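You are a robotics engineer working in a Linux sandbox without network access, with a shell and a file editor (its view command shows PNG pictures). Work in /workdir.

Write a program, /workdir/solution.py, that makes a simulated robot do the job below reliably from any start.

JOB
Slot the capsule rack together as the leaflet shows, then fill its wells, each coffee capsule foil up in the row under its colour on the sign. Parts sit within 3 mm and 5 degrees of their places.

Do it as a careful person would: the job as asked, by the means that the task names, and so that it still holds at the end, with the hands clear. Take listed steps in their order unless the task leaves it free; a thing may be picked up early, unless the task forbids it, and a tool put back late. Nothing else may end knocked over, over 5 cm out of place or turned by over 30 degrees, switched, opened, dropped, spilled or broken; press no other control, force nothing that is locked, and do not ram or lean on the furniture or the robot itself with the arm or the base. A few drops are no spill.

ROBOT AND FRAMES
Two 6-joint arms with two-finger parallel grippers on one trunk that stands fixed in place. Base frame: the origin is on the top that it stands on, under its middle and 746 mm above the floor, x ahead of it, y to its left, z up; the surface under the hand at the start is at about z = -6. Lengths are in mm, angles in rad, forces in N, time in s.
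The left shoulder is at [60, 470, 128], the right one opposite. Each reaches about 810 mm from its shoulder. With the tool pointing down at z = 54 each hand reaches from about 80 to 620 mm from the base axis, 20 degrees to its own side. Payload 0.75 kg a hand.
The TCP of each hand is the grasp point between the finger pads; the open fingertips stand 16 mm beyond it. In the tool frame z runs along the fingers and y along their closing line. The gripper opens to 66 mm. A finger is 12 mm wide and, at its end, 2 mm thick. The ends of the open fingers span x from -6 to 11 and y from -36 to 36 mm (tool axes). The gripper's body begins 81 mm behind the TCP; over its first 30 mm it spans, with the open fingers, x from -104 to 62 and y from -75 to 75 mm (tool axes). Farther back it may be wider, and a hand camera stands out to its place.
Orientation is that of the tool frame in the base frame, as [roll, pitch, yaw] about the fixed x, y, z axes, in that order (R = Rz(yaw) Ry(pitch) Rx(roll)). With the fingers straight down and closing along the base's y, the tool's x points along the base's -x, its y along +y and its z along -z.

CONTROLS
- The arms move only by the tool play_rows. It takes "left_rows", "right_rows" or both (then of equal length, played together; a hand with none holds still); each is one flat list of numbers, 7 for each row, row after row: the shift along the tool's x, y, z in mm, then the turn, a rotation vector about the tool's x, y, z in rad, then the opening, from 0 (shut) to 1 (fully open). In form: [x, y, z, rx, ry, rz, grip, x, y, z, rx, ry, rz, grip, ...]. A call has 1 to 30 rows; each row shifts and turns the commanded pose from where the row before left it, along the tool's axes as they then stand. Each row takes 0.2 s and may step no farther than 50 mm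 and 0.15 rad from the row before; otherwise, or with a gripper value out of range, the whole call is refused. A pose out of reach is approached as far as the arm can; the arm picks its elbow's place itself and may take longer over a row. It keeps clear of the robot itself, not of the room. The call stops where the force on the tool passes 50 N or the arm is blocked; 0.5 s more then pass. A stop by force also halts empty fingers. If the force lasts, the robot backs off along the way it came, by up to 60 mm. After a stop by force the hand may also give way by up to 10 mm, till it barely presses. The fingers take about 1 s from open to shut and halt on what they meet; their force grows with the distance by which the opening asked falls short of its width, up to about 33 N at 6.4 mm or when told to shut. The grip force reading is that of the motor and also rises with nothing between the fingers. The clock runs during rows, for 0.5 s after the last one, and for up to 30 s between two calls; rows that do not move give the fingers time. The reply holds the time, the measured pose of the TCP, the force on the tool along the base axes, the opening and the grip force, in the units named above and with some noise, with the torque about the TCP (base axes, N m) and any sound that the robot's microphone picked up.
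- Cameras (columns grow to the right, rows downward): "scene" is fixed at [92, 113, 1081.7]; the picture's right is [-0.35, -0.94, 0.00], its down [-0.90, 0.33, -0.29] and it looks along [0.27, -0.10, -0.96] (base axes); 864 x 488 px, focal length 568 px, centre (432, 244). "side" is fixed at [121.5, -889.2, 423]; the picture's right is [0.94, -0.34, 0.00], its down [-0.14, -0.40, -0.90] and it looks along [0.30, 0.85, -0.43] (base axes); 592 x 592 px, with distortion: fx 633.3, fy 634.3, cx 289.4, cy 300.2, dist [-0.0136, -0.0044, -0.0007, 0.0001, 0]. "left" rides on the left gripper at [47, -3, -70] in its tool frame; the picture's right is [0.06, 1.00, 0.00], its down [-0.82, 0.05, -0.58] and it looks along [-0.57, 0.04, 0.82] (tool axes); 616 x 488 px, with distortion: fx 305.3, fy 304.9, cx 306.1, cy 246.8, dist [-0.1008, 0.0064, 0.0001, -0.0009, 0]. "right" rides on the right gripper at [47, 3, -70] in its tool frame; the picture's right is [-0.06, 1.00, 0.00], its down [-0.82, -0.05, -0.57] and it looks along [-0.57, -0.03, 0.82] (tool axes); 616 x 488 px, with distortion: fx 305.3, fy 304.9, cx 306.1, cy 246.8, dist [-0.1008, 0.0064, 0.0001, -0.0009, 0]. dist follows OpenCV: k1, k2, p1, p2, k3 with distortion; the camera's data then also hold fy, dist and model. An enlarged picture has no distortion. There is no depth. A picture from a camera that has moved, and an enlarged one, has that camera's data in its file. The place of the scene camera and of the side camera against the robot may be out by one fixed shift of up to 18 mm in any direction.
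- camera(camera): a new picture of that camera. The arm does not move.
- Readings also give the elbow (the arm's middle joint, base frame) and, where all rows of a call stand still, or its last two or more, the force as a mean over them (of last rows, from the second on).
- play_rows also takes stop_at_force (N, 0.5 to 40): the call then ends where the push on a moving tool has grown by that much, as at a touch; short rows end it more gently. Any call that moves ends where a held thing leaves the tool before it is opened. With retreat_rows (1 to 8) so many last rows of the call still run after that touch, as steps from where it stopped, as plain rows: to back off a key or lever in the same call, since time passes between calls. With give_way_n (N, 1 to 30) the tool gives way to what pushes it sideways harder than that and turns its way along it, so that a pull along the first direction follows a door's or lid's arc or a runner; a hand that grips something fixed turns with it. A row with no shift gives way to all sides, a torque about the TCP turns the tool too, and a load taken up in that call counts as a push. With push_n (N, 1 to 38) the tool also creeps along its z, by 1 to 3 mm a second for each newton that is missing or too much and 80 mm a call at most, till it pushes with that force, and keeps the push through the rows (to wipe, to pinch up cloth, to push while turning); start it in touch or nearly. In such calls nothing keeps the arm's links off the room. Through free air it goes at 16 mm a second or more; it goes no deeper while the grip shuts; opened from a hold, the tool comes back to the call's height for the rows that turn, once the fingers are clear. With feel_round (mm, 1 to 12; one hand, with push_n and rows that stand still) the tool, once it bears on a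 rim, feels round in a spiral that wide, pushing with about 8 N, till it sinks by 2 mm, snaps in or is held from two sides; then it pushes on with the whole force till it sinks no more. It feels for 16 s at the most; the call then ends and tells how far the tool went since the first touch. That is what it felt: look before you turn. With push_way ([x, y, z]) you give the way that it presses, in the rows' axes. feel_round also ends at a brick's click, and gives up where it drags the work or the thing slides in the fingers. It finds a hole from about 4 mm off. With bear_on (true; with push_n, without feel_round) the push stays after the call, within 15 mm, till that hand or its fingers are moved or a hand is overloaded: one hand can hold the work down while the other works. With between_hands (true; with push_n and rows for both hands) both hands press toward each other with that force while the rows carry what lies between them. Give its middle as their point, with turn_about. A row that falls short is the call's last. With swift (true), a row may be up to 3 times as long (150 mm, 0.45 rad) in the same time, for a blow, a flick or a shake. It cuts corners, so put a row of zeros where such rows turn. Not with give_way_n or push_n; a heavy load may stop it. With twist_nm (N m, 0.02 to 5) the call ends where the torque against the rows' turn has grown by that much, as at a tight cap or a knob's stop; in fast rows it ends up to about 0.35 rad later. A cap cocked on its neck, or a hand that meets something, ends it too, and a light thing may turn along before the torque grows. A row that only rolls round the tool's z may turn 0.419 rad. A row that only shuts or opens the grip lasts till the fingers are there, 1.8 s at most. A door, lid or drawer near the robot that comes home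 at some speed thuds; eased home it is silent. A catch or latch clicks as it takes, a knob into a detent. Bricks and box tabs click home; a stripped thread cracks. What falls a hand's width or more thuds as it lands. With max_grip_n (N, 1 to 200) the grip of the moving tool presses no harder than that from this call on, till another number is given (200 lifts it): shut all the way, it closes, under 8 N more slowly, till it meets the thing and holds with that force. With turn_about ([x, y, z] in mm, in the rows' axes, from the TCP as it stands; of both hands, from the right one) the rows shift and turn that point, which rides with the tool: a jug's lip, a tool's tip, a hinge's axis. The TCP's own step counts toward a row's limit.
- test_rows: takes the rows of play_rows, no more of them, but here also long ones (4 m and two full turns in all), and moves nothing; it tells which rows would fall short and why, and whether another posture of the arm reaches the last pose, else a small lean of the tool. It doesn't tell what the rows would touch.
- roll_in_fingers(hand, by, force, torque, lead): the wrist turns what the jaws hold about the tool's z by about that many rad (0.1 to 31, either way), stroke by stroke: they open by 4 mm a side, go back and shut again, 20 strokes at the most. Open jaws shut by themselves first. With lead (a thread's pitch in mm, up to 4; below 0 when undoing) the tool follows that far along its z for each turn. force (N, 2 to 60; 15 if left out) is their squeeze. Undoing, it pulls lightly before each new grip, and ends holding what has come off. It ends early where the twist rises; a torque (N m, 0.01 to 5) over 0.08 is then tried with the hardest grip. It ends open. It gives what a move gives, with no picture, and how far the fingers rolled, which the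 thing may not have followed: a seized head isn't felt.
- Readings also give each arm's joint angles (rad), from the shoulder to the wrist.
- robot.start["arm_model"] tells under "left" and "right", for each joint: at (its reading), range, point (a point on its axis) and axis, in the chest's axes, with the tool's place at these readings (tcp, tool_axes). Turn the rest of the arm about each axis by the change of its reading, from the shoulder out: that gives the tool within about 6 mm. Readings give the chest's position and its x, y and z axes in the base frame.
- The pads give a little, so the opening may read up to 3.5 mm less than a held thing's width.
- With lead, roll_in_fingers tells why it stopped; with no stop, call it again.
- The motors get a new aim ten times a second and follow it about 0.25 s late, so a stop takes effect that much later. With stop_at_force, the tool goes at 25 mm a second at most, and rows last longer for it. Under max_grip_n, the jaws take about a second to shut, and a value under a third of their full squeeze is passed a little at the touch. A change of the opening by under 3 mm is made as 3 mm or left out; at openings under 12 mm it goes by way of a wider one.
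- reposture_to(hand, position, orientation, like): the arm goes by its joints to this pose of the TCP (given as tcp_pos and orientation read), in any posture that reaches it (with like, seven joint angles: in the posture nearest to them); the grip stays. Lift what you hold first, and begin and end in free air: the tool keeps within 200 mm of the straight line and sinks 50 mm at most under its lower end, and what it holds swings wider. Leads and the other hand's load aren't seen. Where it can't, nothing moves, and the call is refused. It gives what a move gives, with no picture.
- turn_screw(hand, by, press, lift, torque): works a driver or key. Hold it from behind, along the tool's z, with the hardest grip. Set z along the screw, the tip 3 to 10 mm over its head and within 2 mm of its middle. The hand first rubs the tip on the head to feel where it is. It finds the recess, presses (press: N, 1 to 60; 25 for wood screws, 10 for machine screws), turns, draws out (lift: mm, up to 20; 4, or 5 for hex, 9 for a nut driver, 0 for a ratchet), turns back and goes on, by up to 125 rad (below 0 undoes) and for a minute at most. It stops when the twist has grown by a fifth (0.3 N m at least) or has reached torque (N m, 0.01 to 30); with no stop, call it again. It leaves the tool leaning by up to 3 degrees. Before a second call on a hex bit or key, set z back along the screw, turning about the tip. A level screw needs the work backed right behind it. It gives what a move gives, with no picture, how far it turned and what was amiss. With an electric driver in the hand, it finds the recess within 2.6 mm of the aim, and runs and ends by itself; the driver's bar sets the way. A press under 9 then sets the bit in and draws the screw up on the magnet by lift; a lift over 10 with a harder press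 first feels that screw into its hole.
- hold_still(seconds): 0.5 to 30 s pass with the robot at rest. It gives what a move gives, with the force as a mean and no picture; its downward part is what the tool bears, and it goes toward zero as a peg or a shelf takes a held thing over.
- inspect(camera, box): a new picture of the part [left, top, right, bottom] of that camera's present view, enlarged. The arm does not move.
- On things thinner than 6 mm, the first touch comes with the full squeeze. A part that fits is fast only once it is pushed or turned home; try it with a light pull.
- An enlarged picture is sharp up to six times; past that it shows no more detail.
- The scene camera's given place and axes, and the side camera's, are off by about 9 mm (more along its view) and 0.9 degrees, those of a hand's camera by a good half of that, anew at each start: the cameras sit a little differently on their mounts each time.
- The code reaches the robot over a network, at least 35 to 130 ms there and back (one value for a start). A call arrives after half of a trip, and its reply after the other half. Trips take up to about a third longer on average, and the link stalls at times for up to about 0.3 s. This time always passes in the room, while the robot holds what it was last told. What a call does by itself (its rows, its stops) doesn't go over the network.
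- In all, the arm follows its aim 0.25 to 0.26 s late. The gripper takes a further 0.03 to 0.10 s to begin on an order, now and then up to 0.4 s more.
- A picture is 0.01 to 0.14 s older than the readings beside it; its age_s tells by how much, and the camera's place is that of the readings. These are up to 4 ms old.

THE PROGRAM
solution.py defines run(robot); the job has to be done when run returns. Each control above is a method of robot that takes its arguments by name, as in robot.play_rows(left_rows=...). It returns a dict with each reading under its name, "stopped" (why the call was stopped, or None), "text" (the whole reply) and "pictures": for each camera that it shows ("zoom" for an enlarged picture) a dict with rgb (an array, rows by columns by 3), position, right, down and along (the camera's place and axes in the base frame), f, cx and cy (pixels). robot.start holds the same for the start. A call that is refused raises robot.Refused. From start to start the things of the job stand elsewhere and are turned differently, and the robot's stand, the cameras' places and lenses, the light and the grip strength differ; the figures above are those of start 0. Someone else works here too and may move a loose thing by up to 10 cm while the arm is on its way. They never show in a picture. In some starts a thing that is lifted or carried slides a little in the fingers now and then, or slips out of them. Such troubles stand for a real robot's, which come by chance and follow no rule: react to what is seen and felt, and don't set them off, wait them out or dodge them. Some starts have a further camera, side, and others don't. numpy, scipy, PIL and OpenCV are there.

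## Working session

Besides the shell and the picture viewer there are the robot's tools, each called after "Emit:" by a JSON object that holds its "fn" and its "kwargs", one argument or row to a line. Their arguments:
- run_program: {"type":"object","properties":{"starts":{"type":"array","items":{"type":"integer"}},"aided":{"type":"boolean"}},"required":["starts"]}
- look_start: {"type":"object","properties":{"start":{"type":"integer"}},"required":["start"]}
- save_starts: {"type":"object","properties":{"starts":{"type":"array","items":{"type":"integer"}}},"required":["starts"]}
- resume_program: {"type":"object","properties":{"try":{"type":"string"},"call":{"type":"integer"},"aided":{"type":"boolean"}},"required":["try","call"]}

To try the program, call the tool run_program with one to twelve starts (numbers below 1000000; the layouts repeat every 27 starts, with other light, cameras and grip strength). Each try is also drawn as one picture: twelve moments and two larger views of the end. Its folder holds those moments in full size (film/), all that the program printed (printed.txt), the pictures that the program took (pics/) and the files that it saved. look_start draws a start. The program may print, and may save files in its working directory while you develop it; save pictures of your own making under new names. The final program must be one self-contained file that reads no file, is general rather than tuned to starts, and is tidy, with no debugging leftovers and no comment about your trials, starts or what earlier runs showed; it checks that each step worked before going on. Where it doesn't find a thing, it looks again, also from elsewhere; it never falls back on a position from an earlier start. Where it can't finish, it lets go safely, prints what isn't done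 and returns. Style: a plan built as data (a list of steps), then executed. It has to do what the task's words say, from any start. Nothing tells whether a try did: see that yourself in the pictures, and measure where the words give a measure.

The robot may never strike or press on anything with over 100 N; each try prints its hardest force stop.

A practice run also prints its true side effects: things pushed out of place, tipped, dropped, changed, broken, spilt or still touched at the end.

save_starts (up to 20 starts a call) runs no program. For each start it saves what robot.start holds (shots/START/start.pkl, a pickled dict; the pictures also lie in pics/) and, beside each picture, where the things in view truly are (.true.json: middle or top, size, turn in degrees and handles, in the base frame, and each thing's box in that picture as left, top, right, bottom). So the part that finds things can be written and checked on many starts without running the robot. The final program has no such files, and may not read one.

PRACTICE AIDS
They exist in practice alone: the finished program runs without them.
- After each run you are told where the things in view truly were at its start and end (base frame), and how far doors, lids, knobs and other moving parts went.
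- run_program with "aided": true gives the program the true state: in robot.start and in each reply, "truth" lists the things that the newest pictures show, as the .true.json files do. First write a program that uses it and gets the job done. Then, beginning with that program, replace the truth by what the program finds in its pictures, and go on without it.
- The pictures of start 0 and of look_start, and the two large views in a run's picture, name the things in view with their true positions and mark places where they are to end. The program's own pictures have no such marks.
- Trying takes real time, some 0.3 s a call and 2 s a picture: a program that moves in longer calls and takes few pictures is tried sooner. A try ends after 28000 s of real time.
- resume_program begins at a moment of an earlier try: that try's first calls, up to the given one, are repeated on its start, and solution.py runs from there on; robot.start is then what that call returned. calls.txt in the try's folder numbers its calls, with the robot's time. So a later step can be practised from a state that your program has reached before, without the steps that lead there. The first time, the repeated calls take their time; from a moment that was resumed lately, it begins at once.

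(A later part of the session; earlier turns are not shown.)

```bash
cd /workdir && cat p/f_world.py
```

```text
# ------------------------------------------------------------------------------------- world

# One explanation of a set of pictures: what has moved, the fits that follow, and a function that adopts it.
Account = collections.namedtuple("Account", "evidence movers fits adopt")


class World:
    """All that is known of the table, and the looking that keeps it up to date."""
    MATCH = 0.42
    SURE = 0.62
    STARTLING = 25
    PROOF = 6

    def __init__(self, robot):
        self.robot, self.belief = robot, Belief()
        self.arms = [Arm(robot, hand, self.belief) for hand in SHOULDER]
        scene = robot.start["pictures"]["scene"]
        self.scene = self.belief.add(Camera("scene", None, given_pose(scene), scene, 6), spread(14, 0.013))
        self.ground = self.belief.add(Node("top of the mat", None, shift(z=2)), spread((0, 0, 9), 0))
        self.mat, self.holder = Node("mat", None, I4, MAT), Node("holder", None, I4, KIT)
        self.foot = Node("foot", None, I4, FOOT)
        self.parts = [Node(name, None, I4, shape) for name, (shape, _) in RACKED.items()]
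        self.parts += [Node(f"shelf {k + 1}", None, I4, SHELF) for k in range(len(PINS))]
        for colour, k in itertools.product(HUES, range(len(PINS))):
            self.parts.append(Node(f"{colour} capsule {k + 1}", None, I4, CAPSULE))
            self.parts[-1].colour = colour
        self.record = None

    @property
    def things(self):
        """Everything whose place is known."""
        return [thing for thing in (self.foot, self.holder, *self.parts) if thing.parent is not None]

    @property
    def loose(self):
        return [part for part in self.parts if part.parent is self.ground]

    def other(self, arm):
        return self.arms[arm is self.arms[0]]

    def held_by(self, arm):
        return next((part for part in self.parts if part.parent is arm.tool), None)

    def carrier(self, part):
        return next((arm for arm in self.arms if part.parent is arm.tool), None)

    def solids(self, without=()):
        solids = [(I4, STAND)] + [(thing.pose(), thing.shape) for thing in self.things if thing not in without]
        return solids + [solid for arm in self.arms if arm not in without for solid in arm.solids()]

    def loosen(self, thing, covariance):
        self.belief.loosen(thing, covariance)
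        for other in self.things:
            other.sharpest *= thing not in other.lineage()

    def photograph(self, camera, points=None):
        box = [0, 0, *camera.size.tolist()] if points is None else camera.box_around(points)
        data = self.robot.inspect(camera=camera.name, box=box)["pictures"]["zoom"]
        for arm in self.arms:
            if camera is arm.camera:
                arm.joints.read(inverse(arm.hand, given_pose(data) @ inv(HAND_CAMERA[arm.hand])))
            arm.age()
        if True: return shot(Picture(camera, data), data)  #DBG
        return Picture(camera, data)

    def match(self, picture, thing, slack=spread(0.25, 0.002)):
        expected, covariance = self.belief.expect(picture.camera, thing)
        back = inv(picture.camera.pose())
        solids = [(back @ T, shape) for T, shape in self.solids([thing])
                  if shape is not HAND_BODY or norm((back @ T)[:3, 3]) > 120]
        return picture.fit(thing.shape, expected, covariance + slack + thing.shape.vagueness(inv(expected)[:3, 3]), solids)

    def accept(self, picture, thing, fit):
        """Takes in a fit, the less the more it surprises, unless it only repeats what the fixed camera has shown."""
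        expected, covariance = self.belief.expect(picture.camera, thing)
        jump, noise = log6(inv(expected) @ fit.T), thing.shape.vagueness(inv(expected)[:3, 3])
        fit.surprise = jump @ np.linalg.solve(covariance + noise + spread(0.25, 0.003), jump)
        fit.jump = jump  #DBG
        if picture.camera is self.scene and not self.carrier(thing):
            if picture.f < 1.3 * thing.sharpest:
                return
            thing.sharpest = picture.f
        damping = np.linalg.inv(np.eye(6) + fit.information @ (noise + covariance * max(fit.surprise / self.STARTLING - 1, 0)))
        self.belief.update(picture.camera, thing, fit.T, damping @ fit.information, damping @ fit.pull)

    def play(self, node):
        """How a thing or a hand can move a little unseen: between the fingers, in its seat or along the table."""
        if node.shape is None:
            return Arm.WOBBLE / 4
        if self.carrier(node):
            frame, play = inv(node.T) @ shift(z=14), spread((0.7, 0.2, 0.7), HANDLING[node.shape].sway)
        elif node in (self.foot, self.holder):
            frame, play = I4, spread((1, 1, 0), (0, 0, 0.006))
        elif node.parent is self.ground:
            frame, play = inv(node.T) @ shift(*node.T[:3, 3]), spread((1, 1, 0.6), (0.02, 0.02, 0.012))
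        elif node.shape is CAPSULE:
            frame, play = I4, spread((0.6, 0.6, 0.5), (0.015, 0.015, 0.05))
        else:
            frame, play = shift(z=node.shape.bounds[0, Z]), spread((0.5, 0.4, 0.4), (0.006, 0.004, 0.003))
        return adjoint(frame) @ play @ adjoint(frame).T

    def suppose(self, movers, sights):
        """Takes in the sights, supposing that these things or hands have moved unseen."""
        for node in movers:
            self.loosen(node, 25 * self.play(node))
        fits = {}
        for sight in dict.fromkeys(sights):
            fit = fits[sight] = self.match(*sight)
            if fit.score > self.MATCH:
                self.accept(*sight, fit)
        return Account(sum(fit.evidence for fit in fits.values()) - self.PROOF * len(movers), movers, fits, self.belief.keep())

    def suspects(self, picture, thing):
        """What may have moved, if the picture doesn't show the thing as expected."""
        hands = [arm.tool for arm in self.arms if (arm.tool is thing.parent) != (arm.camera is picture.camera)]
        return hands + [node for node in thing.lineage() if node in (thing, self.foot, self.holder) and self.record is None]

    def measure(self, sights):
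        """Takes in sights, each a picture and a thing in it, by the account that explains them best together.
        Gives for each thing True if it is seen at or near its place, False if not, and None if that is hidden."""
        start_again = self.belief.keep()
        last, best = None, self.suppose([], sights)
        first = best  #DBG
        while best is not last and len(best.movers) < 3:
            last = best
            doubtful = [sight for sight, fit in last.fits.items()
                        if fit.count > 30 and (fit.score < self.SURE or fit.surprise > self.STARTLING)]
            for sight in doubtful:
                for node in self.suspects(*sight):
                    if node not in last.movers:
                        start_again()
                        best = max(best, self.suppose([*last.movers, node], [sight, *last.fits]), key=lambda account: account.evidence)
        best.adopt()
        if best.movers: log("   MOVED", [n.name for n in best.movers], "%.1f" % (best.evidence - first.evidence), ["%s %.2f/%d %.0f" % (t.name, f.score, f.count, f.surprise) for (p, t), f in first.fits.items() if f.count and (f.score < self.SURE or f.surprise > self.STARTLING)])  #DBG
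        for sight in sights: seen(self, *sight, best.fits[sight])  #DBG
        return {thing: self.verdict([fit for sight, fit in best.fits.items() if sight[1] is thing]) for _, thing in sights}

    def verdict(self, fits):
        if sum(fit.count * (fit.score - self.MATCH) for fit in fits) > 0:
            return True
        return False if sum(fit.count for fit in fits) > 30 else None

    def view(self, camera, things, also=(), margin=12.0):
        """The sights of things in a new picture framed on them, and of those that it may also show."""
        points = np.vstack([apply(t.pose(), t.shape.corners + margin * np.sign(t.shape.corners)) for t in things])
        picture = self.photograph(camera, points)
        return [(picture, thing) for thing in dict.fromkeys([*also, *things])]

    def look(self, camera, thing, margin=12.0):
        (picture, _), = sights = self.view(camera, [thing], margin=margin)
        found = self.measure(sights)[thing]
        if found and self.record is not None:
            self.record.append(([arm.joints.reading for arm in self.arms], picture, thing))
            picture.maps.clear()
        return found

    def missed(self, things, cameras):
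        """Those of the things whose place is in view of one of the cameras, but that none of them sees there."""
        pictures = [self.photograph(camera) for camera in cameras]
        scores = {thing: [fit.score for picture in pictures if (fit := self.match(picture, thing, spread(1.5, 0.01))).count > 35]
                  for thing in things}
        log("   present", {t.name: np.round(100 * np.array(s)).astype(int).tolist() for t, s in scores.items()})  #DBG
        return [thing for thing in things if max(scores[thing], default=1) < self.MATCH]

    def lay(self, camera, thing, T):
        """Supposes a thing to lie about where the camera sees T: on the mat, beside it or across its edge."""
        T = inv(self.ground.T) @ T
        corners = apply(T, thing.shape.corners)
        T[Z, 3] -= corners[:, Z].min()
        height, tilt = (0.4, 0.3 / thing.shape.bounds[1, X]) if T[Z, Z] > 0.999 else (4, 0.15)
        if self.mat.parent is not None:
            out = (abs(apply(inv(self.mat.T), corners)) - MAT.bounds[1])[:, :2].max(1)
            if out.min() > 3:
                T[Z, 3] -= MAT_THICKNESS
            elif out.mean() > -8:
                T[Z, 3] -= 3
                height, tilt = 4, 0.15
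        upright = adjoint(shift(*-T[:3, 3]) @ T).T
        thing.parent, thing.T = self.ground, T
        self.belief.add(thing, upright @ spread((200, 200, height), (tilt, tilt, 0.3)) @ upright.T)
        yaw = 0.2 if thing.shape is CAPSULE else 0.03
        self.belief.update(camera, thing, inv(camera.pose()) @ thing.pose(),
                           upright @ spread((1 / 5, 1 / 5, 0), (0, 0, 1 / yaw)) @ upright.T)
        thing.sharpest = 0

    def trial(self, picture, thing, T):
        """How well the thing matches the picture at about this place, and where exactly."""
        self.lay(picture.camera, thing, T)
        fit, height = self.match(picture, thing), thing.pose()[Z, 3]
        thing.parent = None
        ring = apply(turn(Z, np.arange(24) * np.pi / 12), [14, 0, 6])
        right = fit.count > 30 and thing.colour in (None, picture.flavour(apply(fit.T, ring)))
        eye = picture.camera.pose()
        ray = eye[:3, :3] @ fit.T[:3, 3]
        return fit.score * right, shift(*(eye - T)[:3, 3] + ray * (height - eye[Z, 3]) / ray[Z]) @ T

    def vacant(self, point):
        solids = [(thing.pose(), thing.shape) for thing in self.things if thing is not self.foot]
        solids += [(self.mat.pose(), BACKDROP)] * (self.mat.parent is not None)
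        return all(shape.distance(apply(inv(T), [point]))[0] > 5 for T, shape in solids)

    def find(self, camera, things):
        """Searches all that the camera sees of the table for these things; gives those that weren't found."""
        for thing in things:
            thing.parent = None
        picture = self.photograph(camera)
        top = TopView(picture, self.ground.T[Z, 3])

        @functools.cache
        def places(shape):
            yaws = np.arange(0, 2 * np.pi if shape is KIT else np.pi, 0.045)
            return top.scan(shape, shift(z=-shape.bounds[0, Z]), yaws, 14 if shape is SHELF else 3)

        def spots(thing):
            if thing.shape is CAPSULE:
                return [T for T in top.blobs(thing.colour) if self.vacant(T[:3, 3])]
            trials = [self.trial(picture, thing, T) for T in places(thing.shape) if self.vacant(T[:3, 3])]
            return [T for score, T in sorted(trials, key=lambda trial: -trial[0]) if score > 0.5]

        return [thing for thing in things if not any(self.confirm(camera, thing, T) for T in spots(thing)[:3])]

    def confirm(self, camera, thing, spot):
        """Checks a supposed place in an enlarged picture, and settles which way round the thing lies."""
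        close = self.photograph(camera, apply(spot, thing.shape.corners + 20 * np.sign(thing.shape.corners)))
        score, T = self.trial(close, thing, spot)
        if thing.shape is CAPSULE and score < 0.72:
            score, T = max((self.trial(close, thing, T) for T in spot @ CAPSULE.ATTITUDES), key=lambda trial: trial[0])
        if score < self.SURE:
            log("   no", thing.name, "at", T[:3, 3], "%.2f" % score, DBG["n"])  #DBG
            return False
        self.lay(camera, thing, T)
        fit = self.match(close, thing)
        if thing is self.foot:
            lettering = np.array([[(x, y, 7) for x in range(-45, 46, 3)] for y in range(-120, -98, 2)], float)
            front, back = (close.colours(close.pixels(apply(fit.T, lettering * (1, s, 1)))).std() for s in (1, -1))
            if back > front:
                self.lay(camera, thing, T @ turn(Z, np.pi))
                fit = self.match(close, thing)
        self.accept(close, thing, fit)
        seen(self, close, thing, fit)  #DBG
        return True

    def find_mat(self):
        picture = self.photograph(self.scene)
        T = TopView(picture, self.ground.T[Z, 3]).scan(MAT, I4, np.arange(-0.6, 0.6, 0.01), 1)[0]
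        self.mat.parent, self.mat.T = self.ground, inv(self.ground.T) @ T
        self.belief.add(self.mat, spread((30, 30, 0), (0, 0, 0.02)))
        fit = self.match(picture, self.mat)
        if fit.score < self.MATCH:
            self.mat.parent = None
            raise Trouble("the mat wasn't found")
        self.belief.update(self.scene, self.mat, fit.T, np.diag([1, 1, 0, 0, 0, 1e5]))

    def unpack_holder(self):
        """From here on, each part in the holder is followed by itself."""
        self.holder.shape = HOLDER
        for part in self.parts[:len(RACKED)]:
            part.parent, part.T = self.holder, RACKED[part.name][1]
            self.belief.add(part, spread((2, 0.5, 0.3), (0.015, 0.002, 0.004)))

    def replay(self, rewind):
        """Measures the recorded pictures anew and takes them in again, now that the large errors are known.
        Gives the camera of each picture that matches well."""
        def stand(readings):
            for arm, reading in zip(self.arms, readings):
                arm.joints.read(reading)
                arm.age()

        record, self.record, fits = self.record, None, []
        present = [arm.joints.reading for arm in self.arms]
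        for readings, picture, thing in record:
            stand(readings)
            fits.append(self.match(picture, thing, spread(0.7, 0.004)))
            picture.maps.clear()
        rewind()
        for (readings, picture, thing), fit in zip(record, fits):
            stand(readings)
            if fit.score > self.MATCH:
                self.belief.update(picture.camera, thing, fit.T, fit.information, fit.pull)
        self.belief.correct(self.belief.pending)
        stand(present)
        log("   replay", [round(float(fit.score), 2) for fit in fits])  #DBG
        return [picture.camera for (_, picture, _), fit in zip(record, fits) if fit.score > self.SURE]
```

```bash
cd /workdir && cat p/e_arm.py p/i_plan.py p/z_dbg.py
```

```text
# --------------------------------------------------------------------------------------- arm

class Trouble(Exception):
    """A step did not work out; it is tried again from what is seen then."""


class Camera(Node):
    def __init__(self, name, parent, T, data, most_zoom):
        super().__init__(name, parent, T)
        self.f, self.centre = data["f"], np.array([data["cx"], data["cy"]])
        self.size = np.array(data["rgb"].shape[1::-1], float)
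        self.bulge = data.get("dist", (0, 0))[:2]
        self.most_zoom = most_zoom

    def box_around(self, points):
        """The part of the view that shows these points of the room."""
        seen = apply(inv(self.pose()), points)
        flat = np.clip(seen[:, :2] / np.maximum(seen[:, 2:], 10), -1.5, 1.5)
        r2 = (flat ** 2).sum(1, keepdims=True)
        pixels = np.clip(flat * (1 + r2 * self.bulge[0] + r2 ** 2 * self.bulge[1]) * self.f + self.centre, 0, self.size)
        half = self.size / 2 * np.clip((np.ptp(pixels, axis=0) / self.size).max() * 1.1, 1 / self.most_zoom, 1)
        middle = np.clip((pixels.min(0) + pixels.max(0)) / 2, half, self.size - half)
        return np.r_[middle - half, middle + half].tolist()


def given_pose(data):
    T = shift(*data["position"])
    T[:3, :3] = Rotation.from_matrix(np.column_stack([data["right"], data["down"], data["along"]])).as_matrix()
    return T


class Lead:
    """Learns how far each joint has to be told beyond its aim, against its weight and its friction."""

    def __init__(self, hand):
        self.hand = hand
        # For each joint: constant, by own torque, by direction, by both of these, by a load's torque.
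        self.gains = np.array([[0, 0, 3, 0, 0], [-4, -3.5, 11, 1, -12], [-2, -1, 6, 0, -12]] + [[0, 0, 4, 0, -80]] * 3) / 1e3
        doubt = np.array([[2, 0, 2, 0, 0], [8, 2, 5, 1, 6], [6, 2, 4, 1, 6]] + [[3, 15, 2, 5, 50]] * 3) / 1e3
        self.P = np.array([np.diag(row ** 2) for row in doubt])

    def features(self, q, ways, load):
        _, upper, fore, wrist, _, _, tool = frames = link_frames(self.hand, q)
        pivots = np.array([T[:3, 3] for T in frames[:6]])
        axes = np.array([T[:3, k] for T, k in zip(frames, (Z, Y, Y, Z, Y, Z))])

        def torque(mass, point, joints):
            return np.cross(axes, pivots - point)[:, Z] * mass * 9.81e-3 * (np.arange(6) < joints)

        own = (torque(0.8, apply(upper, [30, 0, 150]), 2) + torque(0.8, apply(fore, [0, 0, 150]), 3)
               + torque(0.7, apply(tool, [10, 0, -130]), 6))
        return np.c_[np.ones(6), own, ways, ways * abs(own), torque(load[0], apply(tool, load[1]), 6)]

    def predict(self, q, ways, load):
        return (self.features(q, ways, load) * self.gains).sum(1)

    def learn(self, q, ways, load, lead, travel):
        for j, x in enumerate(self.features(q, ways, load)):
            self.P[j, 0, 0] += 1e-6 * (0.1 + min(abs(travel).max() * 6, 2))
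            if ways[j] * travel[j] > 0.0015 or ways[j] * (lead[j] - x @ self.gains[j]) > 0:
                gain = self.P[j] @ x / (x @ self.P[j] @ x + 0.002 ** 2)
                self.gains[j] += gain * np.clip(lead[j] - x @ self.gains[j], -0.015, 0.015)
                self.P[j] -= np.outer(gain, x @ self.P[j])


class Arm:
    """One arm with its gripper and camera. Joint angles q are the true ones, not the readings."""
    FULL_OPENING = 66.0
    NO_LOAD = (0.0, (0, 0, 0))
    WOBBLE = spread(0.6, 0.0025)
    DEAD_ZONE = np.array([1.5, 1.5, 1.5, 0.01, 0.01, 0.01])
    JOINT_SETS = np.array(list(itertools.product((0, 1), repeat=6))[1:], float)
    LANDING = np.array([1.2, 1.5, 2.2, 2.2, 2.5, 2.2]) / 1e3

    def __init__(self, robot, hand, belief):
        self.robot, self.hand, self.belief = robot, hand, belief
        at_shoulder = adjoint(SHOULDER[hand])
        self.base = belief.add(Node(hand + " base", None, I4), at_shoulder @ spread(2.5, (0.005, 0.005, 0)) @ at_shoulder.T)
        self.joints = belief.add(Joints(hand, self.base), np.diag([0.02, 0.008, 0.008, 0.05, 0.05, 0.05]) ** 2)
        self.tool = belief.add(Node(hand + " hand", self.joints, I4), self.WOBBLE)
        self.camera = belief.add(Camera(hand, self.tool, HAND_CAMERA[hand], robot.start["pictures"][hand], 3),
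                                 spread((4, 4, 9), 0.007))
        self.lead, self.load, self.grasp = Lead(hand), self.NO_LOAD, None
        self.note(robot.start)
        self.opening, self.last_seen_at = self.width, self.q
        self.command, self.ways, self.stalls = None, np.zeros(6), 0

    @property
    def q(self):
        return self.joints.reading + self.joints.offset

    def note(self, reply):
        T = shift(*reply[self.hand + "_tcp_pos"])
        T[:3, :3] = Rotation.from_euler("xyz", reply[self.hand + "_orientation"]).as_matrix()
        self.joints.read(inverse(self.hand, T))
        self.width, self.angles = reply[self.hand + "_gripper_width"], list(reply[self.hand + "_joint angles"])
        self.reply = reply  #DBG

    def rest(self):
        self.note(self.robot.hold_still(seconds=0.5))

    def age(self):
        """What the joint offsets don't explain changes with the posture."""
        self.belief.fade(self.tool, np.exp(-norm(self.q - self.last_seen_at)), self.WOBBLE)
        self.last_seen_at = self.q

    def joints_for(self, T):
        return inverse(self.hand, inv(self.base.T) @ T @ inv(self.tool.T))

    def frames(self, q):
        *links, tool = (self.base.T @ T for T in link_frames(self.hand, q))
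        return *links, tool @ self.tool.T

    def solids(self, q=None, width=None):
        _, upper, fore, _, wrist, _, tool = self.frames(self.q if q is None else q)
        return [(tool, fingers(round(self.width if width is None else width))[0]), (tool, HAND_BODY),
                (wrist, WRIST), (fore, FOREARM), (upper, UPPER_ARM)]

    def send(self, control, **arguments):
        reply = control(**arguments)
        self.note(reply)
        if reply["stopped"]:
            log("STOP", reply["text"])  #DBG
            self.command = None
            raise Trouble(f"the {self.hand} arm was stopped: {reply['stopped']}")

    def send_pose(self, T):
        self.send(self.robot.reposture_to, hand=self.hand, position=T[:3, 3].tolist(), like=self.angles,
                  orientation=Rotation.from_matrix(T[:3, :3]).as_euler("xyz").tolist())
        self.command = T

    def send_rows(self, poses, **options):
        """Rows only give steps, so the commanded pose has to be known first. None is a row that stands still."""
        if self.command is None:
            self.send_pose(forward(self.hand, self.joints.reading + self.lead.predict(self.q, np.zeros(6), self.load)))
        rows, grip = [], min(self.opening / self.FULL_OPENING, 1.0)
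        for T in poses:
            if T is None:
                rows.append([0.0] * 6 + [grip])
                continue
            step, self.command = log6(inv(self.command) @ T), T
            parts = int(max(norm(step[:3]) / 49, norm(step[3:]) / 0.148)) + 1
            rows += [[*log6(inv(a) @ b).tolist(), grip] for a, b in itertools.pairwise(exp6(np.linspace(0, step, parts + 1)))]
        for first in range(0, len(rows), 30):
            self.send(self.robot.play_rows, **{self.hand + "_rows": sum(rows[first:first + 30], [])}, **options)

    def play(self, postures, ways, free=True):
        """Goes through the postures, with the joints' lead for the ways that they go.
        A single step is given as a pose, which lands more truly than a row, unless it is too small for that."""
        before = self.q
        told = np.array([q - self.joints.offset + self.lead.predict(q, w, self.load) for q, w in zip(postures, ways)])
        poses = forward(self.hand, told)
        if len(poses) == 1 and (self.command is None or norm(log6(inv(self.command) @ poses[0]) / self.DEAD_ZONE) > 1):
            with contextlib.suppress(self.robot.Refused):
                self.send_pose(poses[0])
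                poses = []
        self.send_rows(poses)
        self.ways = ways[-1]
        trace(self, postures[-1], before, told[-1], free, len(poses))  #DBG
        miss = log6(inv(forward(self.hand, postures[-1])) @ self.joints.T)
        self.stalls = self.stalls + 1 if free and norm(miss[:3]) > 4 and abs(self.q - before).max() < 0.012 else 0
        if free:
            if norm(miss[:3]) > 25 or norm(miss[3:]) > 0.1 or self.stalls > 2:
                self.command = None
                raise Trouble(f"the {self.hand} arm did not get where it was sent")
            self.lead.learn(self.q, self.ways, self.load, told[-1] - self.joints.reading, self.q - before)

    def follow(self, postures, **options):
        steps = np.diff(postures, axis=0, prepend=[self.q])
        self.play(postures, np.sign(steps) * (abs(steps) > 1e-5), **options)

    def travel(self, corners):
        """Goes by the joints through these postures, easing off at each."""
        postures = []
        for a, b in itertools.pairwise([self.q, *corners]):
            path = forward(self.hand, np.linspace(a, b, 9))
            steps = log6(inv(path[:-1]) @ path[1:])
            rows = int(8 * max(norm(steps[:, :3], axis=1).max() / 42, norm(steps[:, 3:], axis=1).max() / 0.135))
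            share = np.cumsum([0.5] + [1] * rows + [0.5, 0.15])
            postures += list(a + np.outer(share / share[-1], b - a))
        self.follow(postures)

    def glide(self, T, step=12.0, **options):
        """Takes the tool along a straight line, so many mm a row."""
        start = self.tool.pose()
        move = log6(inv(start) @ T)
        rows = int(max(norm(move[:3]) / step, norm(move[3:]) / 0.08)) + 1
        self.follow(self.joints_for(start @ exp6(np.linspace(0, move, rows + 1)[1:])), **options)

    def motions(self, node):
        """How a frame that rides on the tool moves with each joint."""
        return adjoint(inv(node.pose()) @ self.joints.pose()) @ self.joints.sensitivity()

    def steer(self, node, goal, tolerance, tries, hover=0.0):
        """Nudges a frame on the tool to its goal, or to hover where the shoulder alone will lower it there.
        Each joint that moves lands a little off, so as few as possible are moved."""
        weights = np.eye(6)
        if hover:
            swing = self.motions(node)[:, 1] / self.motions(node)[Z, 1]
            goal, weights[:, Z] = goal @ exp6(hover * swing), -swing
        weights /= np.c_[tolerance]
        for _ in range(tries):
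            error = weights @ log6(inv(node.pose()) @ goal)
            if norm(error) < 1:
                break
            used = weights @ self.motions(node) * self.JOINT_SETS[:, None]
            steps = np.linalg.solve(used.swapaxes(1, 2) @ used + np.eye(6) / 0.1 ** 2, (error @ used)[..., None])
            cost = ((error - (used @ steps)[..., 0]) ** 2).sum(1) + ((used * self.LANDING) ** 2).sum((1, 2))
            self.follow([np.clip(self.q + steps[cost.argmin(), :, 0], Q_LOW - 0.04, Q_HIGH + 0.04)])
        log("   steer", _, weights @ log6(inv(node.pose()) @ goal) * tolerance * U)  #DBG

    def grip(self, opening, **options):
        """Sets the fingers while the arm stands."""
        self.opening = opening
        self.send_rows([None] * 4, **options)
        log("   grip", opening, "->", self.width, self.reply[self.hand + "_grip_force"], self.reply["stopped"])  #DBG
# -------------------------------------------------------------------------------------- plan

Step = collections.namedtuple("Step", "name action arguments", defaults=[()])
ATTEMPTS = 5


def make_plan():
    """The leaflet's steps. A part is given by its shape, its seat, and the parts that bear and guide it."""
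    level, frame = 77.0, ("foot", "left side", "right side")
    rows = list(zip(("top", "second", "third", "bottom"), PINS[::-1], TREADS[::-1]))
    return [
        Step("clearing the view", Worker.clear_view),
        Step("survey", Worker.survey),
        Step("calibration", Worker.calibrate),
        Step("finding the rest", Worker.find_the_rest),
        Step("left side", Worker.fit, (SIDE, shift(-SPAN, 0, level) @ turn(Z, np.pi / 2), ["foot"])),
        Step("right side", Worker.fit, (SIDE, shift(SPAN, 0, level) @ turn(Z, np.pi / 2), ["foot"])),
        Step("rail", Worker.fit, (RAIL, shift(0, RAIL_SLOT, level - 14), frame)),
        Step("sign", Worker.fit, (SIGN, shift(0, SIGN_SLOT, level + 79), frame)),
        *(Step(f"{row} shelf", Worker.fit, (SHELF, shift(0, y, level + z + 8.5), frame)) for row, y, z in rows),
        Step("reading the sign", Worker.read_sign),
        *(Step(f"capsule {k + 1} of the {row} shelf", Worker.fit, (CAPSULE, shift(x, 0, 20 - WELL_DEPTH), [f"{row} shelf"], k))
          for row, _, _ in rows for k, x in enumerate(WELLS)),
        Step("last look", Worker.last_look),
    ]


def run(robot):
    robot = Counted(robot)  #DBG
    worker, plan, failures, troubled = Worker(robot), make_plan(), collections.Counter(), False
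    if "from" in OPT: worker, troubled = restore(OPT["from"][0] + "/s/%s.pkl" % OPT["from"][1], robot)  #DBG
    while (left := [step for step in plan if step.name not in worker.done]) and failures[left[0].name] < ATTEMPTS:
        name, action, arguments = left[0]
        k = [s.name for s in plan].index(name); tag = "%d_%d%s" % (k, failures[name], "r" * troubled)  #DBG
        if k >= OPT.get("steps", 99): flush(); return  #DBG
        log("=====", tag, name, "cpu %.0f" % time.process_time(), "calls", robot.calls); snapshot(worker, tag, troubled)  #DBG
        try:
            if troubled:
                worker.recover()
            else:
                worker.done[name] = action(worker, *arguments)
            troubled = False
        except (Trouble, robot.Refused) as trouble:
            print(f"{name}: {trouble}")
            log("TROUBLE", trouble)  #DBG
            failures[name] += 1
            troubled = True
    flush()  #DBG
    if left and "calibration" in worker.done:
        try:
            worker.give_up()
        except (Trouble, robot.Refused) as trouble:
            print(trouble)
    print("Not done: " + ", ".join(step.name for step in left) if left else "The rack is built and filled.")
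import os, pickle, time
np.set_printoptions(precision=1, suppress=True, linewidth=200)
U = np.array([1, 1, 1, 1e3, 1e3, 1e3])
DBG = dict(f=None, n=0, pics=[], t=0.0, dir=None, save=True)
def _p(name):
    if DBG['dir'] is None: DBG['dir'] = os.getcwd()
    return os.path.join(DBG['dir'], name)
def log(*a):
    if not DBG['save']:
        if DBG.get('echo'): print(*a)
        return
    with open(_p('log.txt'), 'a') as f: print('%6.1f' % DBG['t'], *a, file=f)
def trace(arm, target, before, told, free, n):
    DBG['t'] = arm.reply['time']
    if not DBG['save']: return
    extra = [l for l in arm.reply['text'].split('\n') if not l.startswith(('time', 'left', 'right', 'chest'))]
    if extra: log('TEXT', extra)
    with open(_p('trace.pkl'), 'ab') as f: pickle.dump((DBG['t'], arm.hand, target, before, arm.q, told - arm.joints.reading, arm.ways, free, n, arm.load, arm.width, arm.reply[arm.hand + '_force']), f)
def flush():
    for pic in DBG['pics'] if DBG['save'] else ():
        os.makedirs(_p('o'), exist_ok=True)
        cv2.imwrite(_p('o/%03d.jpg' % pic.n), pic.img[..., ::-1], [cv2.IMWRITE_JPEG_QUALITY, 92, cv2.IMWRITE_JPEG_SAMPLING_FACTOR, 0x111111])
    DBG['pics'] = []; DBG['used'] = False
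def shot(pic, data):
    if DBG.get('used'): flush()
    DBG['n'] += 1; pic.n = DBG['n']; pic.img = np.array(data['rgb']).copy(); DBG['pics'].append(pic)
    return pic
def seen(world, pic, thing, fit):
    DBG['used'] = True
    if not fit.count: return
    ok = hasattr(fit, 'jump')
    log('     #%d' % getattr(pic, 'n', 0), pic.camera.name, thing.name, '%.2f/%d' % (fit.score, fit.count), *([fit.jump * U, '%.0f' % fit.surprise + '!' * int(fit.surprise > 30)] if ok else ['REJECT']))
    if not hasattr(pic, 'img'): return
    back = inv(pic.camera.pose())
    P = pic.visible(thing.shape, fit.T, [(back @ T, s) for T, s in world.solids([thing]) if s is not HAND_BODY or norm((back @ T)[:3, 3]) > 120], 3)[0]
    for u in pic.pixels(apply(fit.T, P)).astype(int): pic.img[u[1], u[0]] = (0, 255, 0) if ok else (255, 0, 0)
import json
OPT = json.load(open('/workdir/opt.json'))
cv2.setNumThreads(1)
def dump(world):
    for a in world.arms: log('CAL', a.hand, a.joints.offset * 1e3, log6(inv(HAND_CAMERA[a.hand]) @ a.camera.T) * U, log6(a.joints.parent.T) * U)
    if DBG['save']: pickle.dump({t.name: t.pose() for t in world.things + [world.mat]}, open(_p('layout.pkl'), 'wb'))
def snapshot(worker, tag, extra=None):
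    if not DBG['save']: return
    names = {id(v): k for k, v in globals().items() if isinstance(v, Shape) or (isinstance(v, type) and v.__module__ == Shape.__module__)}
    names[id(worker.world.robot)] = '@robot'
    class P(pickle.Pickler):
        def persistent_id(s, o): return '@none' if isinstance(o, Picture) else names.get(id(o))
    os.makedirs(_p('s'), exist_ok=True)
    with open(_p('s/%s.pkl' % tag), 'wb') as f: P(f).dump((worker, extra))
def restore(path, robot=None):
    class L(pickle.Unpickler):
        def persistent_load(s, k): return robot if k == '@robot' else None if k == '@none' else globals()[k]
    return L(open(path, 'rb')).load()
class Counted:
    def __init__(s, robot): s.robot = robot; s.start = robot.start; s.Refused = robot.Refused; s.calls = 0
    def __getattr__(s, k):
        f = getattr(s.robot, k)
        def g(**a):
            s.calls += 1
            return f(**a)
        return g
```

```bash
cd /workdir && cat p/g_planner.py
```

```text
# ------------------------------------------------------------------------------------ grasps

Grasp = collections.namedtuple("Grasp", "T width opening")


class Handling:
    """How a kind of part is gripped, how it can sway in the fingers, and how it is fitted:
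    the heights over its seat at which it enters a guide, and how truly it has to be aimed there."""

    def __init__(self, grasps, turns, slack, force, mass, sway, entries, tolerance):
        self.grasps, self.widths, self.costs = (np.array(column) for column in zip(*grasps))
        self.symmetries = turn(Z, np.arange(turns) * 2 * np.pi / turns)
        self.slack, self.force, self.mass, self.sway = slack, force, mass, sway
        self.entries, self.tolerance = entries, np.array(tolerance)

    def grasp(self, T, width):
        return Grasp(T, width, min(width + self.slack, Arm.FULL_OPENING))


def pinches(tips, width, leans, yaws=(0, np.pi), rolls=(0,), cost=0.0):
    """Poses of the tool with the fingertips at a point of the part, each with its width and cost. The hand
    comes from above, or from the faces that the rolls about x turn it to, and leans about its closing line."""
    return [(turn(X, roll) @ shift(*tips) @ shift(z=5.5 * abs(np.sin(lean))) @ turn(Z, yaw) @ turn(Y, lean) @ DOWN
             @ shift(-2.5, 0, -17), width, cost + lean ** 2) for roll in rolls for yaw in yaws for lean in np.radians(leans)]


def board_pinches(points, width, balance, lever):
    return [grasp for x, z in points
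            for grasp in pinches((x, 0, z), width, range(-60, 61, 10), cost=((x - balance) / lever) ** 2)]


# The grasps with rolls are for parts that lie on another face. A shelf is fitted by the bridge between
# two wells, since there is no room for a finger behind it on the rack.
LEANS, FLAT = range(-40, 41, 10), (np.pi / 2, -np.pi / 2)
HANDLING = {
    SIDE: Handling(board_pinches([(19, -25), (29, -25), (38, -25)], 12, 29, 12),
                   turns=1, slack=16, force=200, mass=0.13, sway=(0.01, 0.03, 0.005),
                   entries=[10], tolerance=(0.7, 0.7, 3, 0.04, 0.015, 0.007)),
    RAIL: Handling(board_pinches([(x, 1) for x in (0, 22, 44)], 6, 0, 35) + pinches((0, 0, -1.5), 30, LEANS, rolls=FLAT[:1]),
                   turns=2, slack=16, force=200, mass=0.025, sway=(0.01, 0.03, 0.005),
                   entries=[30, 14.5], tolerance=(0.8, 0.8, 3, 0.05, 0.015, 0.008)),
    SIGN: Handling(board_pinches([(x, 6) for x in (-30, -15, 0, 15, 30)], 6, 0, 25) + pinches((0, 0, -1.5), 62, LEANS, rolls=FLAT),
                   turns=1, slack=16, force=200, mass=0.06, sway=(0.01, 0.03, 0.005),
                   entries=[32, 24, 8], tolerance=(0.8, 0.8, 3, 0.05, 0.015, 0.008)),
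    SHELF: Handling(pinches((30, 0, 0), 24, LEANS, FLAT) + pinches((0, 0, -4), 50, LEANS, rolls=[np.pi])
                    + pinches((0, 0, 17), 16, LEANS, rolls=FLAT[:1]),
                    turns=2, slack=16, force=200, mass=0.09, sway=(0.02, 0.03, 0.015),
                    entries=[11.5], tolerance=(0.8, 0.8, 3, 0.04, 0.015, 0.008)),
    CAPSULE: Handling([grasp for lean in range(-110, 111, 10) for grasp in pinches(
                          apply(turn(Y, np.radians(lean)), (0, 0, -8)) + (0, 0, 11.5 - 5.5 * abs(np.sin(np.radians(lean)))), 42, [lean], [0])]
                      + pinches((0, 0, -2), 36, range(-50, 51, 10), [0], [np.pi]),
                      turns=24, slack=12, force=9, mass=0.012, sway=(0.03, 0.03, 0.03),
                      entries=[WELL_DEPTH], tolerance=(1.2, 1.2, 3, 0.05, 0.05, 1)),
}


def strain(q, spare=0.07):
    """The cost of a posture: high near the ends of the joints' ranges, endless with less than this to spare."""
    room = np.minimum(leeway(q), (q[..., 2] - Q_LOW[2]) / 2)
    return np.where(room > spare, 0.08 / (abs(room) + 0.02) + 0.05 * q[..., 3] ** 2, np.inf)


class Holds:
    """The ways in which an arm can hold a part that rests at T, or that is in the air (None).
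    Clearance is checked only for the likely ones."""

    def __init__(self, planner, arm, part, T, as_held=False):
        handling = self.handling = HANDLING[part.shape]
        self.planner, self.arm, self.part, self.T = planner, arm, part, T
        grasps, self.widths, costs = handling.grasps, handling.widths, handling.costs
        if as_held:
            grasps, self.widths, costs = inv(part.T)[None], [arm.width], np.zeros(1)
        self.grasps = handling.symmetries @ grasps[:, None]
        self.cost = np.tile(costs[:, None] / 2, len(handling.symmetries))
        self.checked = np.full(self.cost.shape, T is None)
        if T is not None:
            tools = shift(z=[[[0]], [[handling.entries[0] + 18]]]) @ T @ self.grasps
            self.cost += strain(arm.joints_for(tools), 0 if as_held else 0.07).max(0)
            self.cost[tools[0, ..., Z, Z] > -0.3] = np.inf

    @property
    def best(self):
        return self.cost.min(1)

    def grasp(self, k):
        return self.handling.grasp(self.grasps[k, self.cost[k].argmin()], self.widths[k])

    def settled(self, k):
        """Whether the cost of this grasp is final; if not, its clearance is added in."""
        key = k, self.cost[k].argmin()
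        if self.checked[key]:
            return True
        self.checked[key] = True
        room = self.planner.room_at(self.arm, self.part, self.T, self.grasp(k))
        self.cost[key] += max(2 / room - 0.3, 0) if room > (1 if len(self.cost) > 1 else 0) else np.inf
        return False


def cheapest(costs, settled):
    """The index of the lowest cost that stays so when it is checked, or None."""
    while True:
        table = costs()
        index = np.unravel_index(table.argmin(), table.shape)
        if not np.isfinite(table[index]):
            return None
        if settled(*index):
            return index


def shared_grasp(*ends):
    """The cost of the best grasp that suits all these Holds, and that grasp as the last has it; or None."""
    index = cheapest(lambda: sum(end.best for end in ends), lambda k: all(end.settled(k) for end in ends))
    return index and (sum(end.best[index] for end in ends), ends[-1].grasp(*index))


# ----------------------------------------------------------------------------------- planner

# What to do next with a part: which arm takes it how, and where it is then put down or handed over.
Move = collections.namedtuple("Move", "cost arm grasp place handover", defaults=[None, None])


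def cheapest_move(moves):
    return min(moves, key=lambda move: move.cost, default=None)


def tucked(q):
    return np.array([q[0], -0.7, 1.8, 0, 1.6, q[5]])


class Planner:
    """Finds grasps, viewpoints and ways that keep clear of everything."""
    MARGIN = 25.0
    FAR = 45.0

    def __init__(self, world):
        self.world = world
        self.random = np.random.default_rng(0)

    def obstacles(self, without):
        mat = self.world.mat.pose()
        return self.world.solids(without) + [(mat, MAT), (mat, TABLE), (mat, BACKDROP)]

    def gap(self, points, solids):
        """For each set of points, its least distance from the solids, up to FAR."""
        gaps = np.full(points.shape[:2], self.FAR)
        low, high = points.min((0, 1)), points.max((0, 1))
        for T, shape in solids:
            corners = apply(T, shape.corners)
            a, b = corners.min(0) - self.FAR, corners.max(0) + self.FAR
            if (a < high).all() and (b > low).all():
                near = ((points > a) & (points < b)).all(2)
                gaps[near] = np.minimum(gaps[near], shape.distance(apply(inv(T), points[near])))
        return gaps.min(1)

    def clearance(self, arm, postures, width, solids, load=None, step=22):
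        """How far the arm, with a load (pose on the tool, shape), keeps from the solids and from itself."""
        _, upper, fore, _, wrist, _, tool = arm.frames(postures)
        hand = [fingers(round(width))[1][::1 if step < 20 else 3], HAND_BODY.points(step)]
        hand = apply(tool, np.vstack(hand + ([apply(load[0], load[1].points(step))] if load else [])))
        links = apply(wrist, WRIST.points(40)), apply(fore, FOREARM.points(45)), apply(upper, UPPER_ARM.corners[1::2])
        gaps = self.gap(np.concatenate([hand, *links], 1), solids)
        for frame, shape in ((upper, UPPER_ARM), (fore, FOREARM)):
            own = shape.distance(apply(inv(frame), hand[:, ::3]).reshape(-1, 3)).reshape(len(hand), -1)
            gaps = np.minimum(gaps, 8 * own.min(1))
        return gaps

    def way_out(self, arm, T, width, solids, load=None):
        """The nearest pose in the clear to which the tool gets from T by rising or, if empty, by backing off."""
        up, back = np.array([0, 0, 1.0]), -T[:3, Z]
        for direction in [up] if load else [back, unit(up + back), up]:
            poses = shift(*np.outer(direction, [30, 42, 55, 70, 90, 115, 145, 180])) @ T
            postures = arm.joints_for(poses)
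            reach = np.cumprod(leeway(postures) > 0).sum()
            if reach:
                gaps = np.minimum(self.clearance(arm, postures[:reach], width, solids, load), 19)
                if gaps.max() > 8 and (load or gaps[:gaps.argmax() + 1].min() > 1):
                    return poses[gaps.argmax()]
        return None

    def room_at(self, arm, part, T, grasp):
        """The least clearance of the hand in taking or leaving the part at T."""
        solids, itself, tool = self.obstacles([part, *self.world.arms]), [(T, part.shape)], T @ grasp.T
        room = self.clearance(arm, arm.joints_for(tool[None]), grasp.opening, solids, step=12)[0]
        for extra, load in ((itself, None), ([], (inv(grasp.T), part.shape))):
            end = self.way_out(arm, tool, grasp.opening, solids + extra, load) if room > 0 else None
            if end is None:
                return 0.0
            postures = arm.joints_for(np.linspace(tool, end, 5)[1:-1])
            room = min(room, self.clearance(arm, postures, grasp.opening, solids, step=12).min())
        return min(room, self.gap(apply(tool[None], HAND_BODY.points(12)), solids + itself)[0] - 4)

    def lane(self, arm, low, high):
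        """The sideways shift that keeps the load clearest of things on its way between two poses of the tool."""
        part = self.world.held_by(arm)
        shifts = np.array([I4] + [shift(r * np.cos(a), r * np.sin(a)) for r in (4, 9) for a in np.arange(8) * np.pi / 4])
        postures = arm.joints_for(shifts[:, None] @ np.linspace(low, high, 5)).reshape(-1, 6)
        gaps = self.clearance(arm, postures, arm.width, self.obstacles([part, *self.world.arms]), (part.T, part.shape), 12)
        return shifts[np.where(leeway(postures) > 0, np.minimum(gaps, 8), -9).reshape(-1, 5).min(1).argmax()]

    def route(self, arm, goal, insist=True):
        """Postures that lead to the goal, directly or over the top, or None."""
        part, start = self.world.held_by(arm), arm.q
        solids, load = self.obstacles([arm, part]), part and (part.T, part.shape)
        width, ends = max(arm.width, arm.opening), np.array([start, goal])
        at_ends, places = self.clearance(arm, ends, width, solids, load), forward(arm.hand, ends)[:, :3, 3]

        @functools.cache
        def spare(a, b):
            """The least share of the wanted clearance that a leg has."""
            postures = np.linspace(a, b, 2 + int(length([a, b]) / 18))
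            away = norm(forward(arm.hand, postures)[:, None, :3, 3] - places, axis=2)
            wanted = np.clip((at_ends - 3 + 0.15 * away).min(1), 1, self.MARGIN)
            return (self.clearance(arm, postures, width, solids, load) / wanted)[1:].min()

        def length(corners):
            return norm(np.diff(corners, axis=0) * (500, 500, 400, 180, 220, 120), axis=1).sum()

        def raised(q, scattered):
            tool = forward(arm.hand, q)
            higher = [q - (0, a, 0, 0, 0, 0) for a in (0.12, 0.3)] + [(q + tucked(q)) / 2, tucked(q)]
            higher += list(inverse(arm.hand, np.r_[shift(z=[50, 120, 200]) @ tool, tool @ shift(z=[-60]),
                                                   shift(*self.random.normal((0, 0, 60), 60, (scattered, 3)).T) @ tool]))
            return [[]] + [[tuple(p)] for p in higher if leeway(p) > 0]

        for share, scattered in ((1, 0), (0.7, 6), (0.45, 10))[:3 if insist else 1]:
            ways = [[tuple(start), *a, *b, tuple(goal)]
                    for a, b in itertools.product(raised(start, scattered), raised(goal, scattered))]
            ways += [[*way[:2], tuple(tucked(start)), tuple(tucked(goal)), *way[2:]] for way in ways if len(way) == 4]
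            for way in sorted(ways, key=lambda way: length(way) + 40 * len(way)):
                if all(spare(*leg) >= share for leg in sorted(itertools.pairwise(way), key=length)):
                    if share < 1: log("   tight route", share)  #DBG
                    return np.array(way[1:])
        return None

    def vantages(self, arm, points, distances, facing=None, extra=()):
        """Postures from which the arm's camera sees the points, with the share of them that it sees."""
        count, uniform = 4000, self.random.uniform
        cameras = (shift(*points.mean(0)) @ turn(Z, uniform(-np.pi, np.pi, count)) @ turn(Y, uniform(0.25, 1.15, count))
                   @ shift(z=uniform(*distances, count)) @ DOWN @ turn(Z, uniform(-np.pi, np.pi, count)) @ turn(X, -0.4))
        postures = arm.joints_for(cameras @ inv(arm.camera.T))
        usable = leeway(postures) > 0.1
        if facing is not None:
            usable &= unit(cameras[:, :3, 3] - points.mean(0)) @ facing > 0.4
        solids = self.world.solids([arm]) + list(extra)
        some = np.flatnonzero(usable)[:120]
        if not len(some):
            return []
        some = some[self.clearance(arm, postures[some], 66, self.obstacles([arm]) + list(extra)) > 40][:60]
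        found = []
        for q, camera in zip(postures[some], cameras[some]):
            eye, local = camera[:3, 3], apply(inv(camera), points)
            framed = (abs(local[:, :2]) < local[:, 2:] * (1.1, 0.85)).all(1)
            clear = in_sight(eye, points + 3 * unit(eye - points), solids + arm.solids(q, 66)[:1])
            found.append((q, np.mean(framed & clear)))
        return found

    def starts(self, part):
        """For each arm that may take the part, or for the one that has it, the ways to hold it."""
        carrier = self.world.carrier(part)
        if carrier:
            return [Holds(self, carrier, part, None, as_held=True)]
        return [Holds(self, arm, part, part.pose()) for arm in self.world.arms]

    def direct(self, part, there):
        """The best Move by which one arm brings the part there, or None."""
        held = bool(self.world.carrier(part))
        return cheapest_move(Move(found[0], start.arm, found[1]) for start in self.starts(part)
                             if (found := shared_grasp(Holds(self, start.arm, part, there, held), start)))

    def free_places(self, part):
        """Level, empty places to stand the part, those between the arms first."""
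        yaws = 1 if part.shape is CAPSULE else 12 // len(HANDLING[part.shape].symmetries)
        x, y, yaw = np.mgrid[-330:150:12, -390:391:30, :yaws].reshape(3, -1)
        poses, mat = shift(x, y, -part.shape.bounds[0, Z]) @ turn(Z, yaw * np.pi / 6), self.world.mat.pose()
        corners = apply(poses, part.shape.corners)
        inside = corners[..., X] - MAT.bounds[0, X]
        poses[inside.max(1) < 0, Z, 3] -= MAT_THICKNESS
        level = (inside.min(1) > 4) | (inside.max(1) < -12)
        level &= (abs(corners[..., Y]).max(1) < MAT.bounds[1, Y]) & (apply(mat, corners)[..., X].min(1) > 60)
        poses, yaw = mat @ poses[level], yaw[level]
        sole = part.shape.points(30)
        sole = sole[sole[:, Z] < part.shape.bounds[0, Z] + 25]
        gaps = self.gap(apply(poses, sole), self.world.solids([part, *self.world.arms]) + [(mat, BACKDROP)])
        reach = np.max([norm(poses[:, :2, 3] - T[:2, 3], axis=1) for T in SHOULDER.values()], 0)
        left, places = np.argsort(reach + abs(poses[:, X, 3] - 200) / 2 - 2 * gaps), []
        left = left[gaps[left] > 20]
        while len(left) and len(places) < 120:
            places.append(poses[left[0]])
            left = left[(yaw[left] != yaw[left[0]]) | (length_of(poses[left] - places[-1]) > 55)]
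        return places

    def stopover(self, part, there):
        """The best Move that puts the part down where it can be taken on to there (None: anywhere), or None."""
        arms, starts, held = self.world.arms, self.starts(part), bool(self.world.carrier(part))
        ends, moves = [Holds(self, arm, part, there) for arm in arms], []
        options = [(start, Holds(self, start.arm, part, place, held), end, onward)
                   for place in self.free_places(part) for end in ends
                   for onward in [Holds(self, end.arm, part, place)] for start in starts]

        def hope(option):
            return (option[0].best + option[1].best).min() + (option[2].best + option[3].best).min()

        for start, down, end, onward in sorted(options, key=hope):
            if (first := shared_grasp(down, start)) and (second := shared_grasp(end, onward)):
                moves.append(Move(first[0] + second[0], start.arm, first[1], down.T))
                if len(moves) > 3:
                    break
        return cheapest_move(moves)

    def handover(self, part, there):
        """The best Move by which one hand passes the part to the other for there (None: for anywhere), or None."""
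        return cheapest_move(filter(None, (self.passing(give, Holds(self, self.world.other(give.arm), part, there))
                                           for give in self.starts(part))))

    def passing(self, give, take):
        if take.T is None:
            take.cost[take.grasps[..., Z, Z] > -0.85] = np.inf
        pairs, meetings = np.zeros((len(give.cost), *take.cost.shape)), {}

        def grasps(i, j, s):
            return {give.arm: give.grasp(i), take.arm: take.handling.grasp(take.grasps[j, s], take.widths[j])}

        def apart(a, b):
            hand = np.vstack([fingers(round(a.opening))[1][::3], HAND_BODY.points(22)])
            return self.gap(apply(a.T @ shift(z=[0, -25, -50]), hand), [(b.T, fingers(round(b.opening))[0]), (b.T, HAND_BODY)]).min()

        def settled(i, j, s):
            a, b = grasps(i, j, s).values()
            if apart(a, b) > 8 and apart(b, a) > 8 and len(meetings) < 60:
                if not (give.settled(i) and take.settled(j)):
                    return False
                meetings[i, j, s] = self.meeting(give.part, grasps(i, j, s))
            pairs[i, j, s] = np.inf if meetings.get((i, j, s)) is None else 0
            return not pairs[i, j, s]

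        index = cheapest(lambda: give.best[:, None, None] + take.best[:, None] + pairs, settled)
        return index and Move(give.best[index[0]] + take.best[index[1]], give.arm, give.grasp(index[0]),
                              meetings[index], grasps(*index)[take.arm])

    def meeting(self, part, grasps):
        """A pose in the air at which both arms can hold the part, or None."""
        poses = shift(*self.random.uniform((180, -120, 170), (400, 120, 380), (4000, 3)).T)
        poses[:, :3, :3] = Rotation.from_quat(self.random.normal(size=(len(poses), 4))).as_matrix()
        postures = {arm: arm.joints_for(poses[:, None] @ grasp.T @ shift(z=[0, -60])) for arm, grasp in grasps.items()}
        cost = sum(strain(q, 0.2).max(1) for q in postures.values()) + poses[:, Z, 3] / 500
        solids = self.obstacles([part, *grasps])
        for k in np.argsort(cost)[:min(np.isfinite(cost).sum(), 40)]:
            if all(self.clearance(arm, q[k], 40, solids, (inv(grasps[arm].T), part.shape)).min() > self.MARGIN
                   for arm, q in postures.items()):
                (a, qa), (b, qb) = postures.items()
                if self.clearance(a, qa[k], 40, b.solids(qb[k, 0])[2:]).min() > self.MARGIN:
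                    return poses[k]
        return None
```

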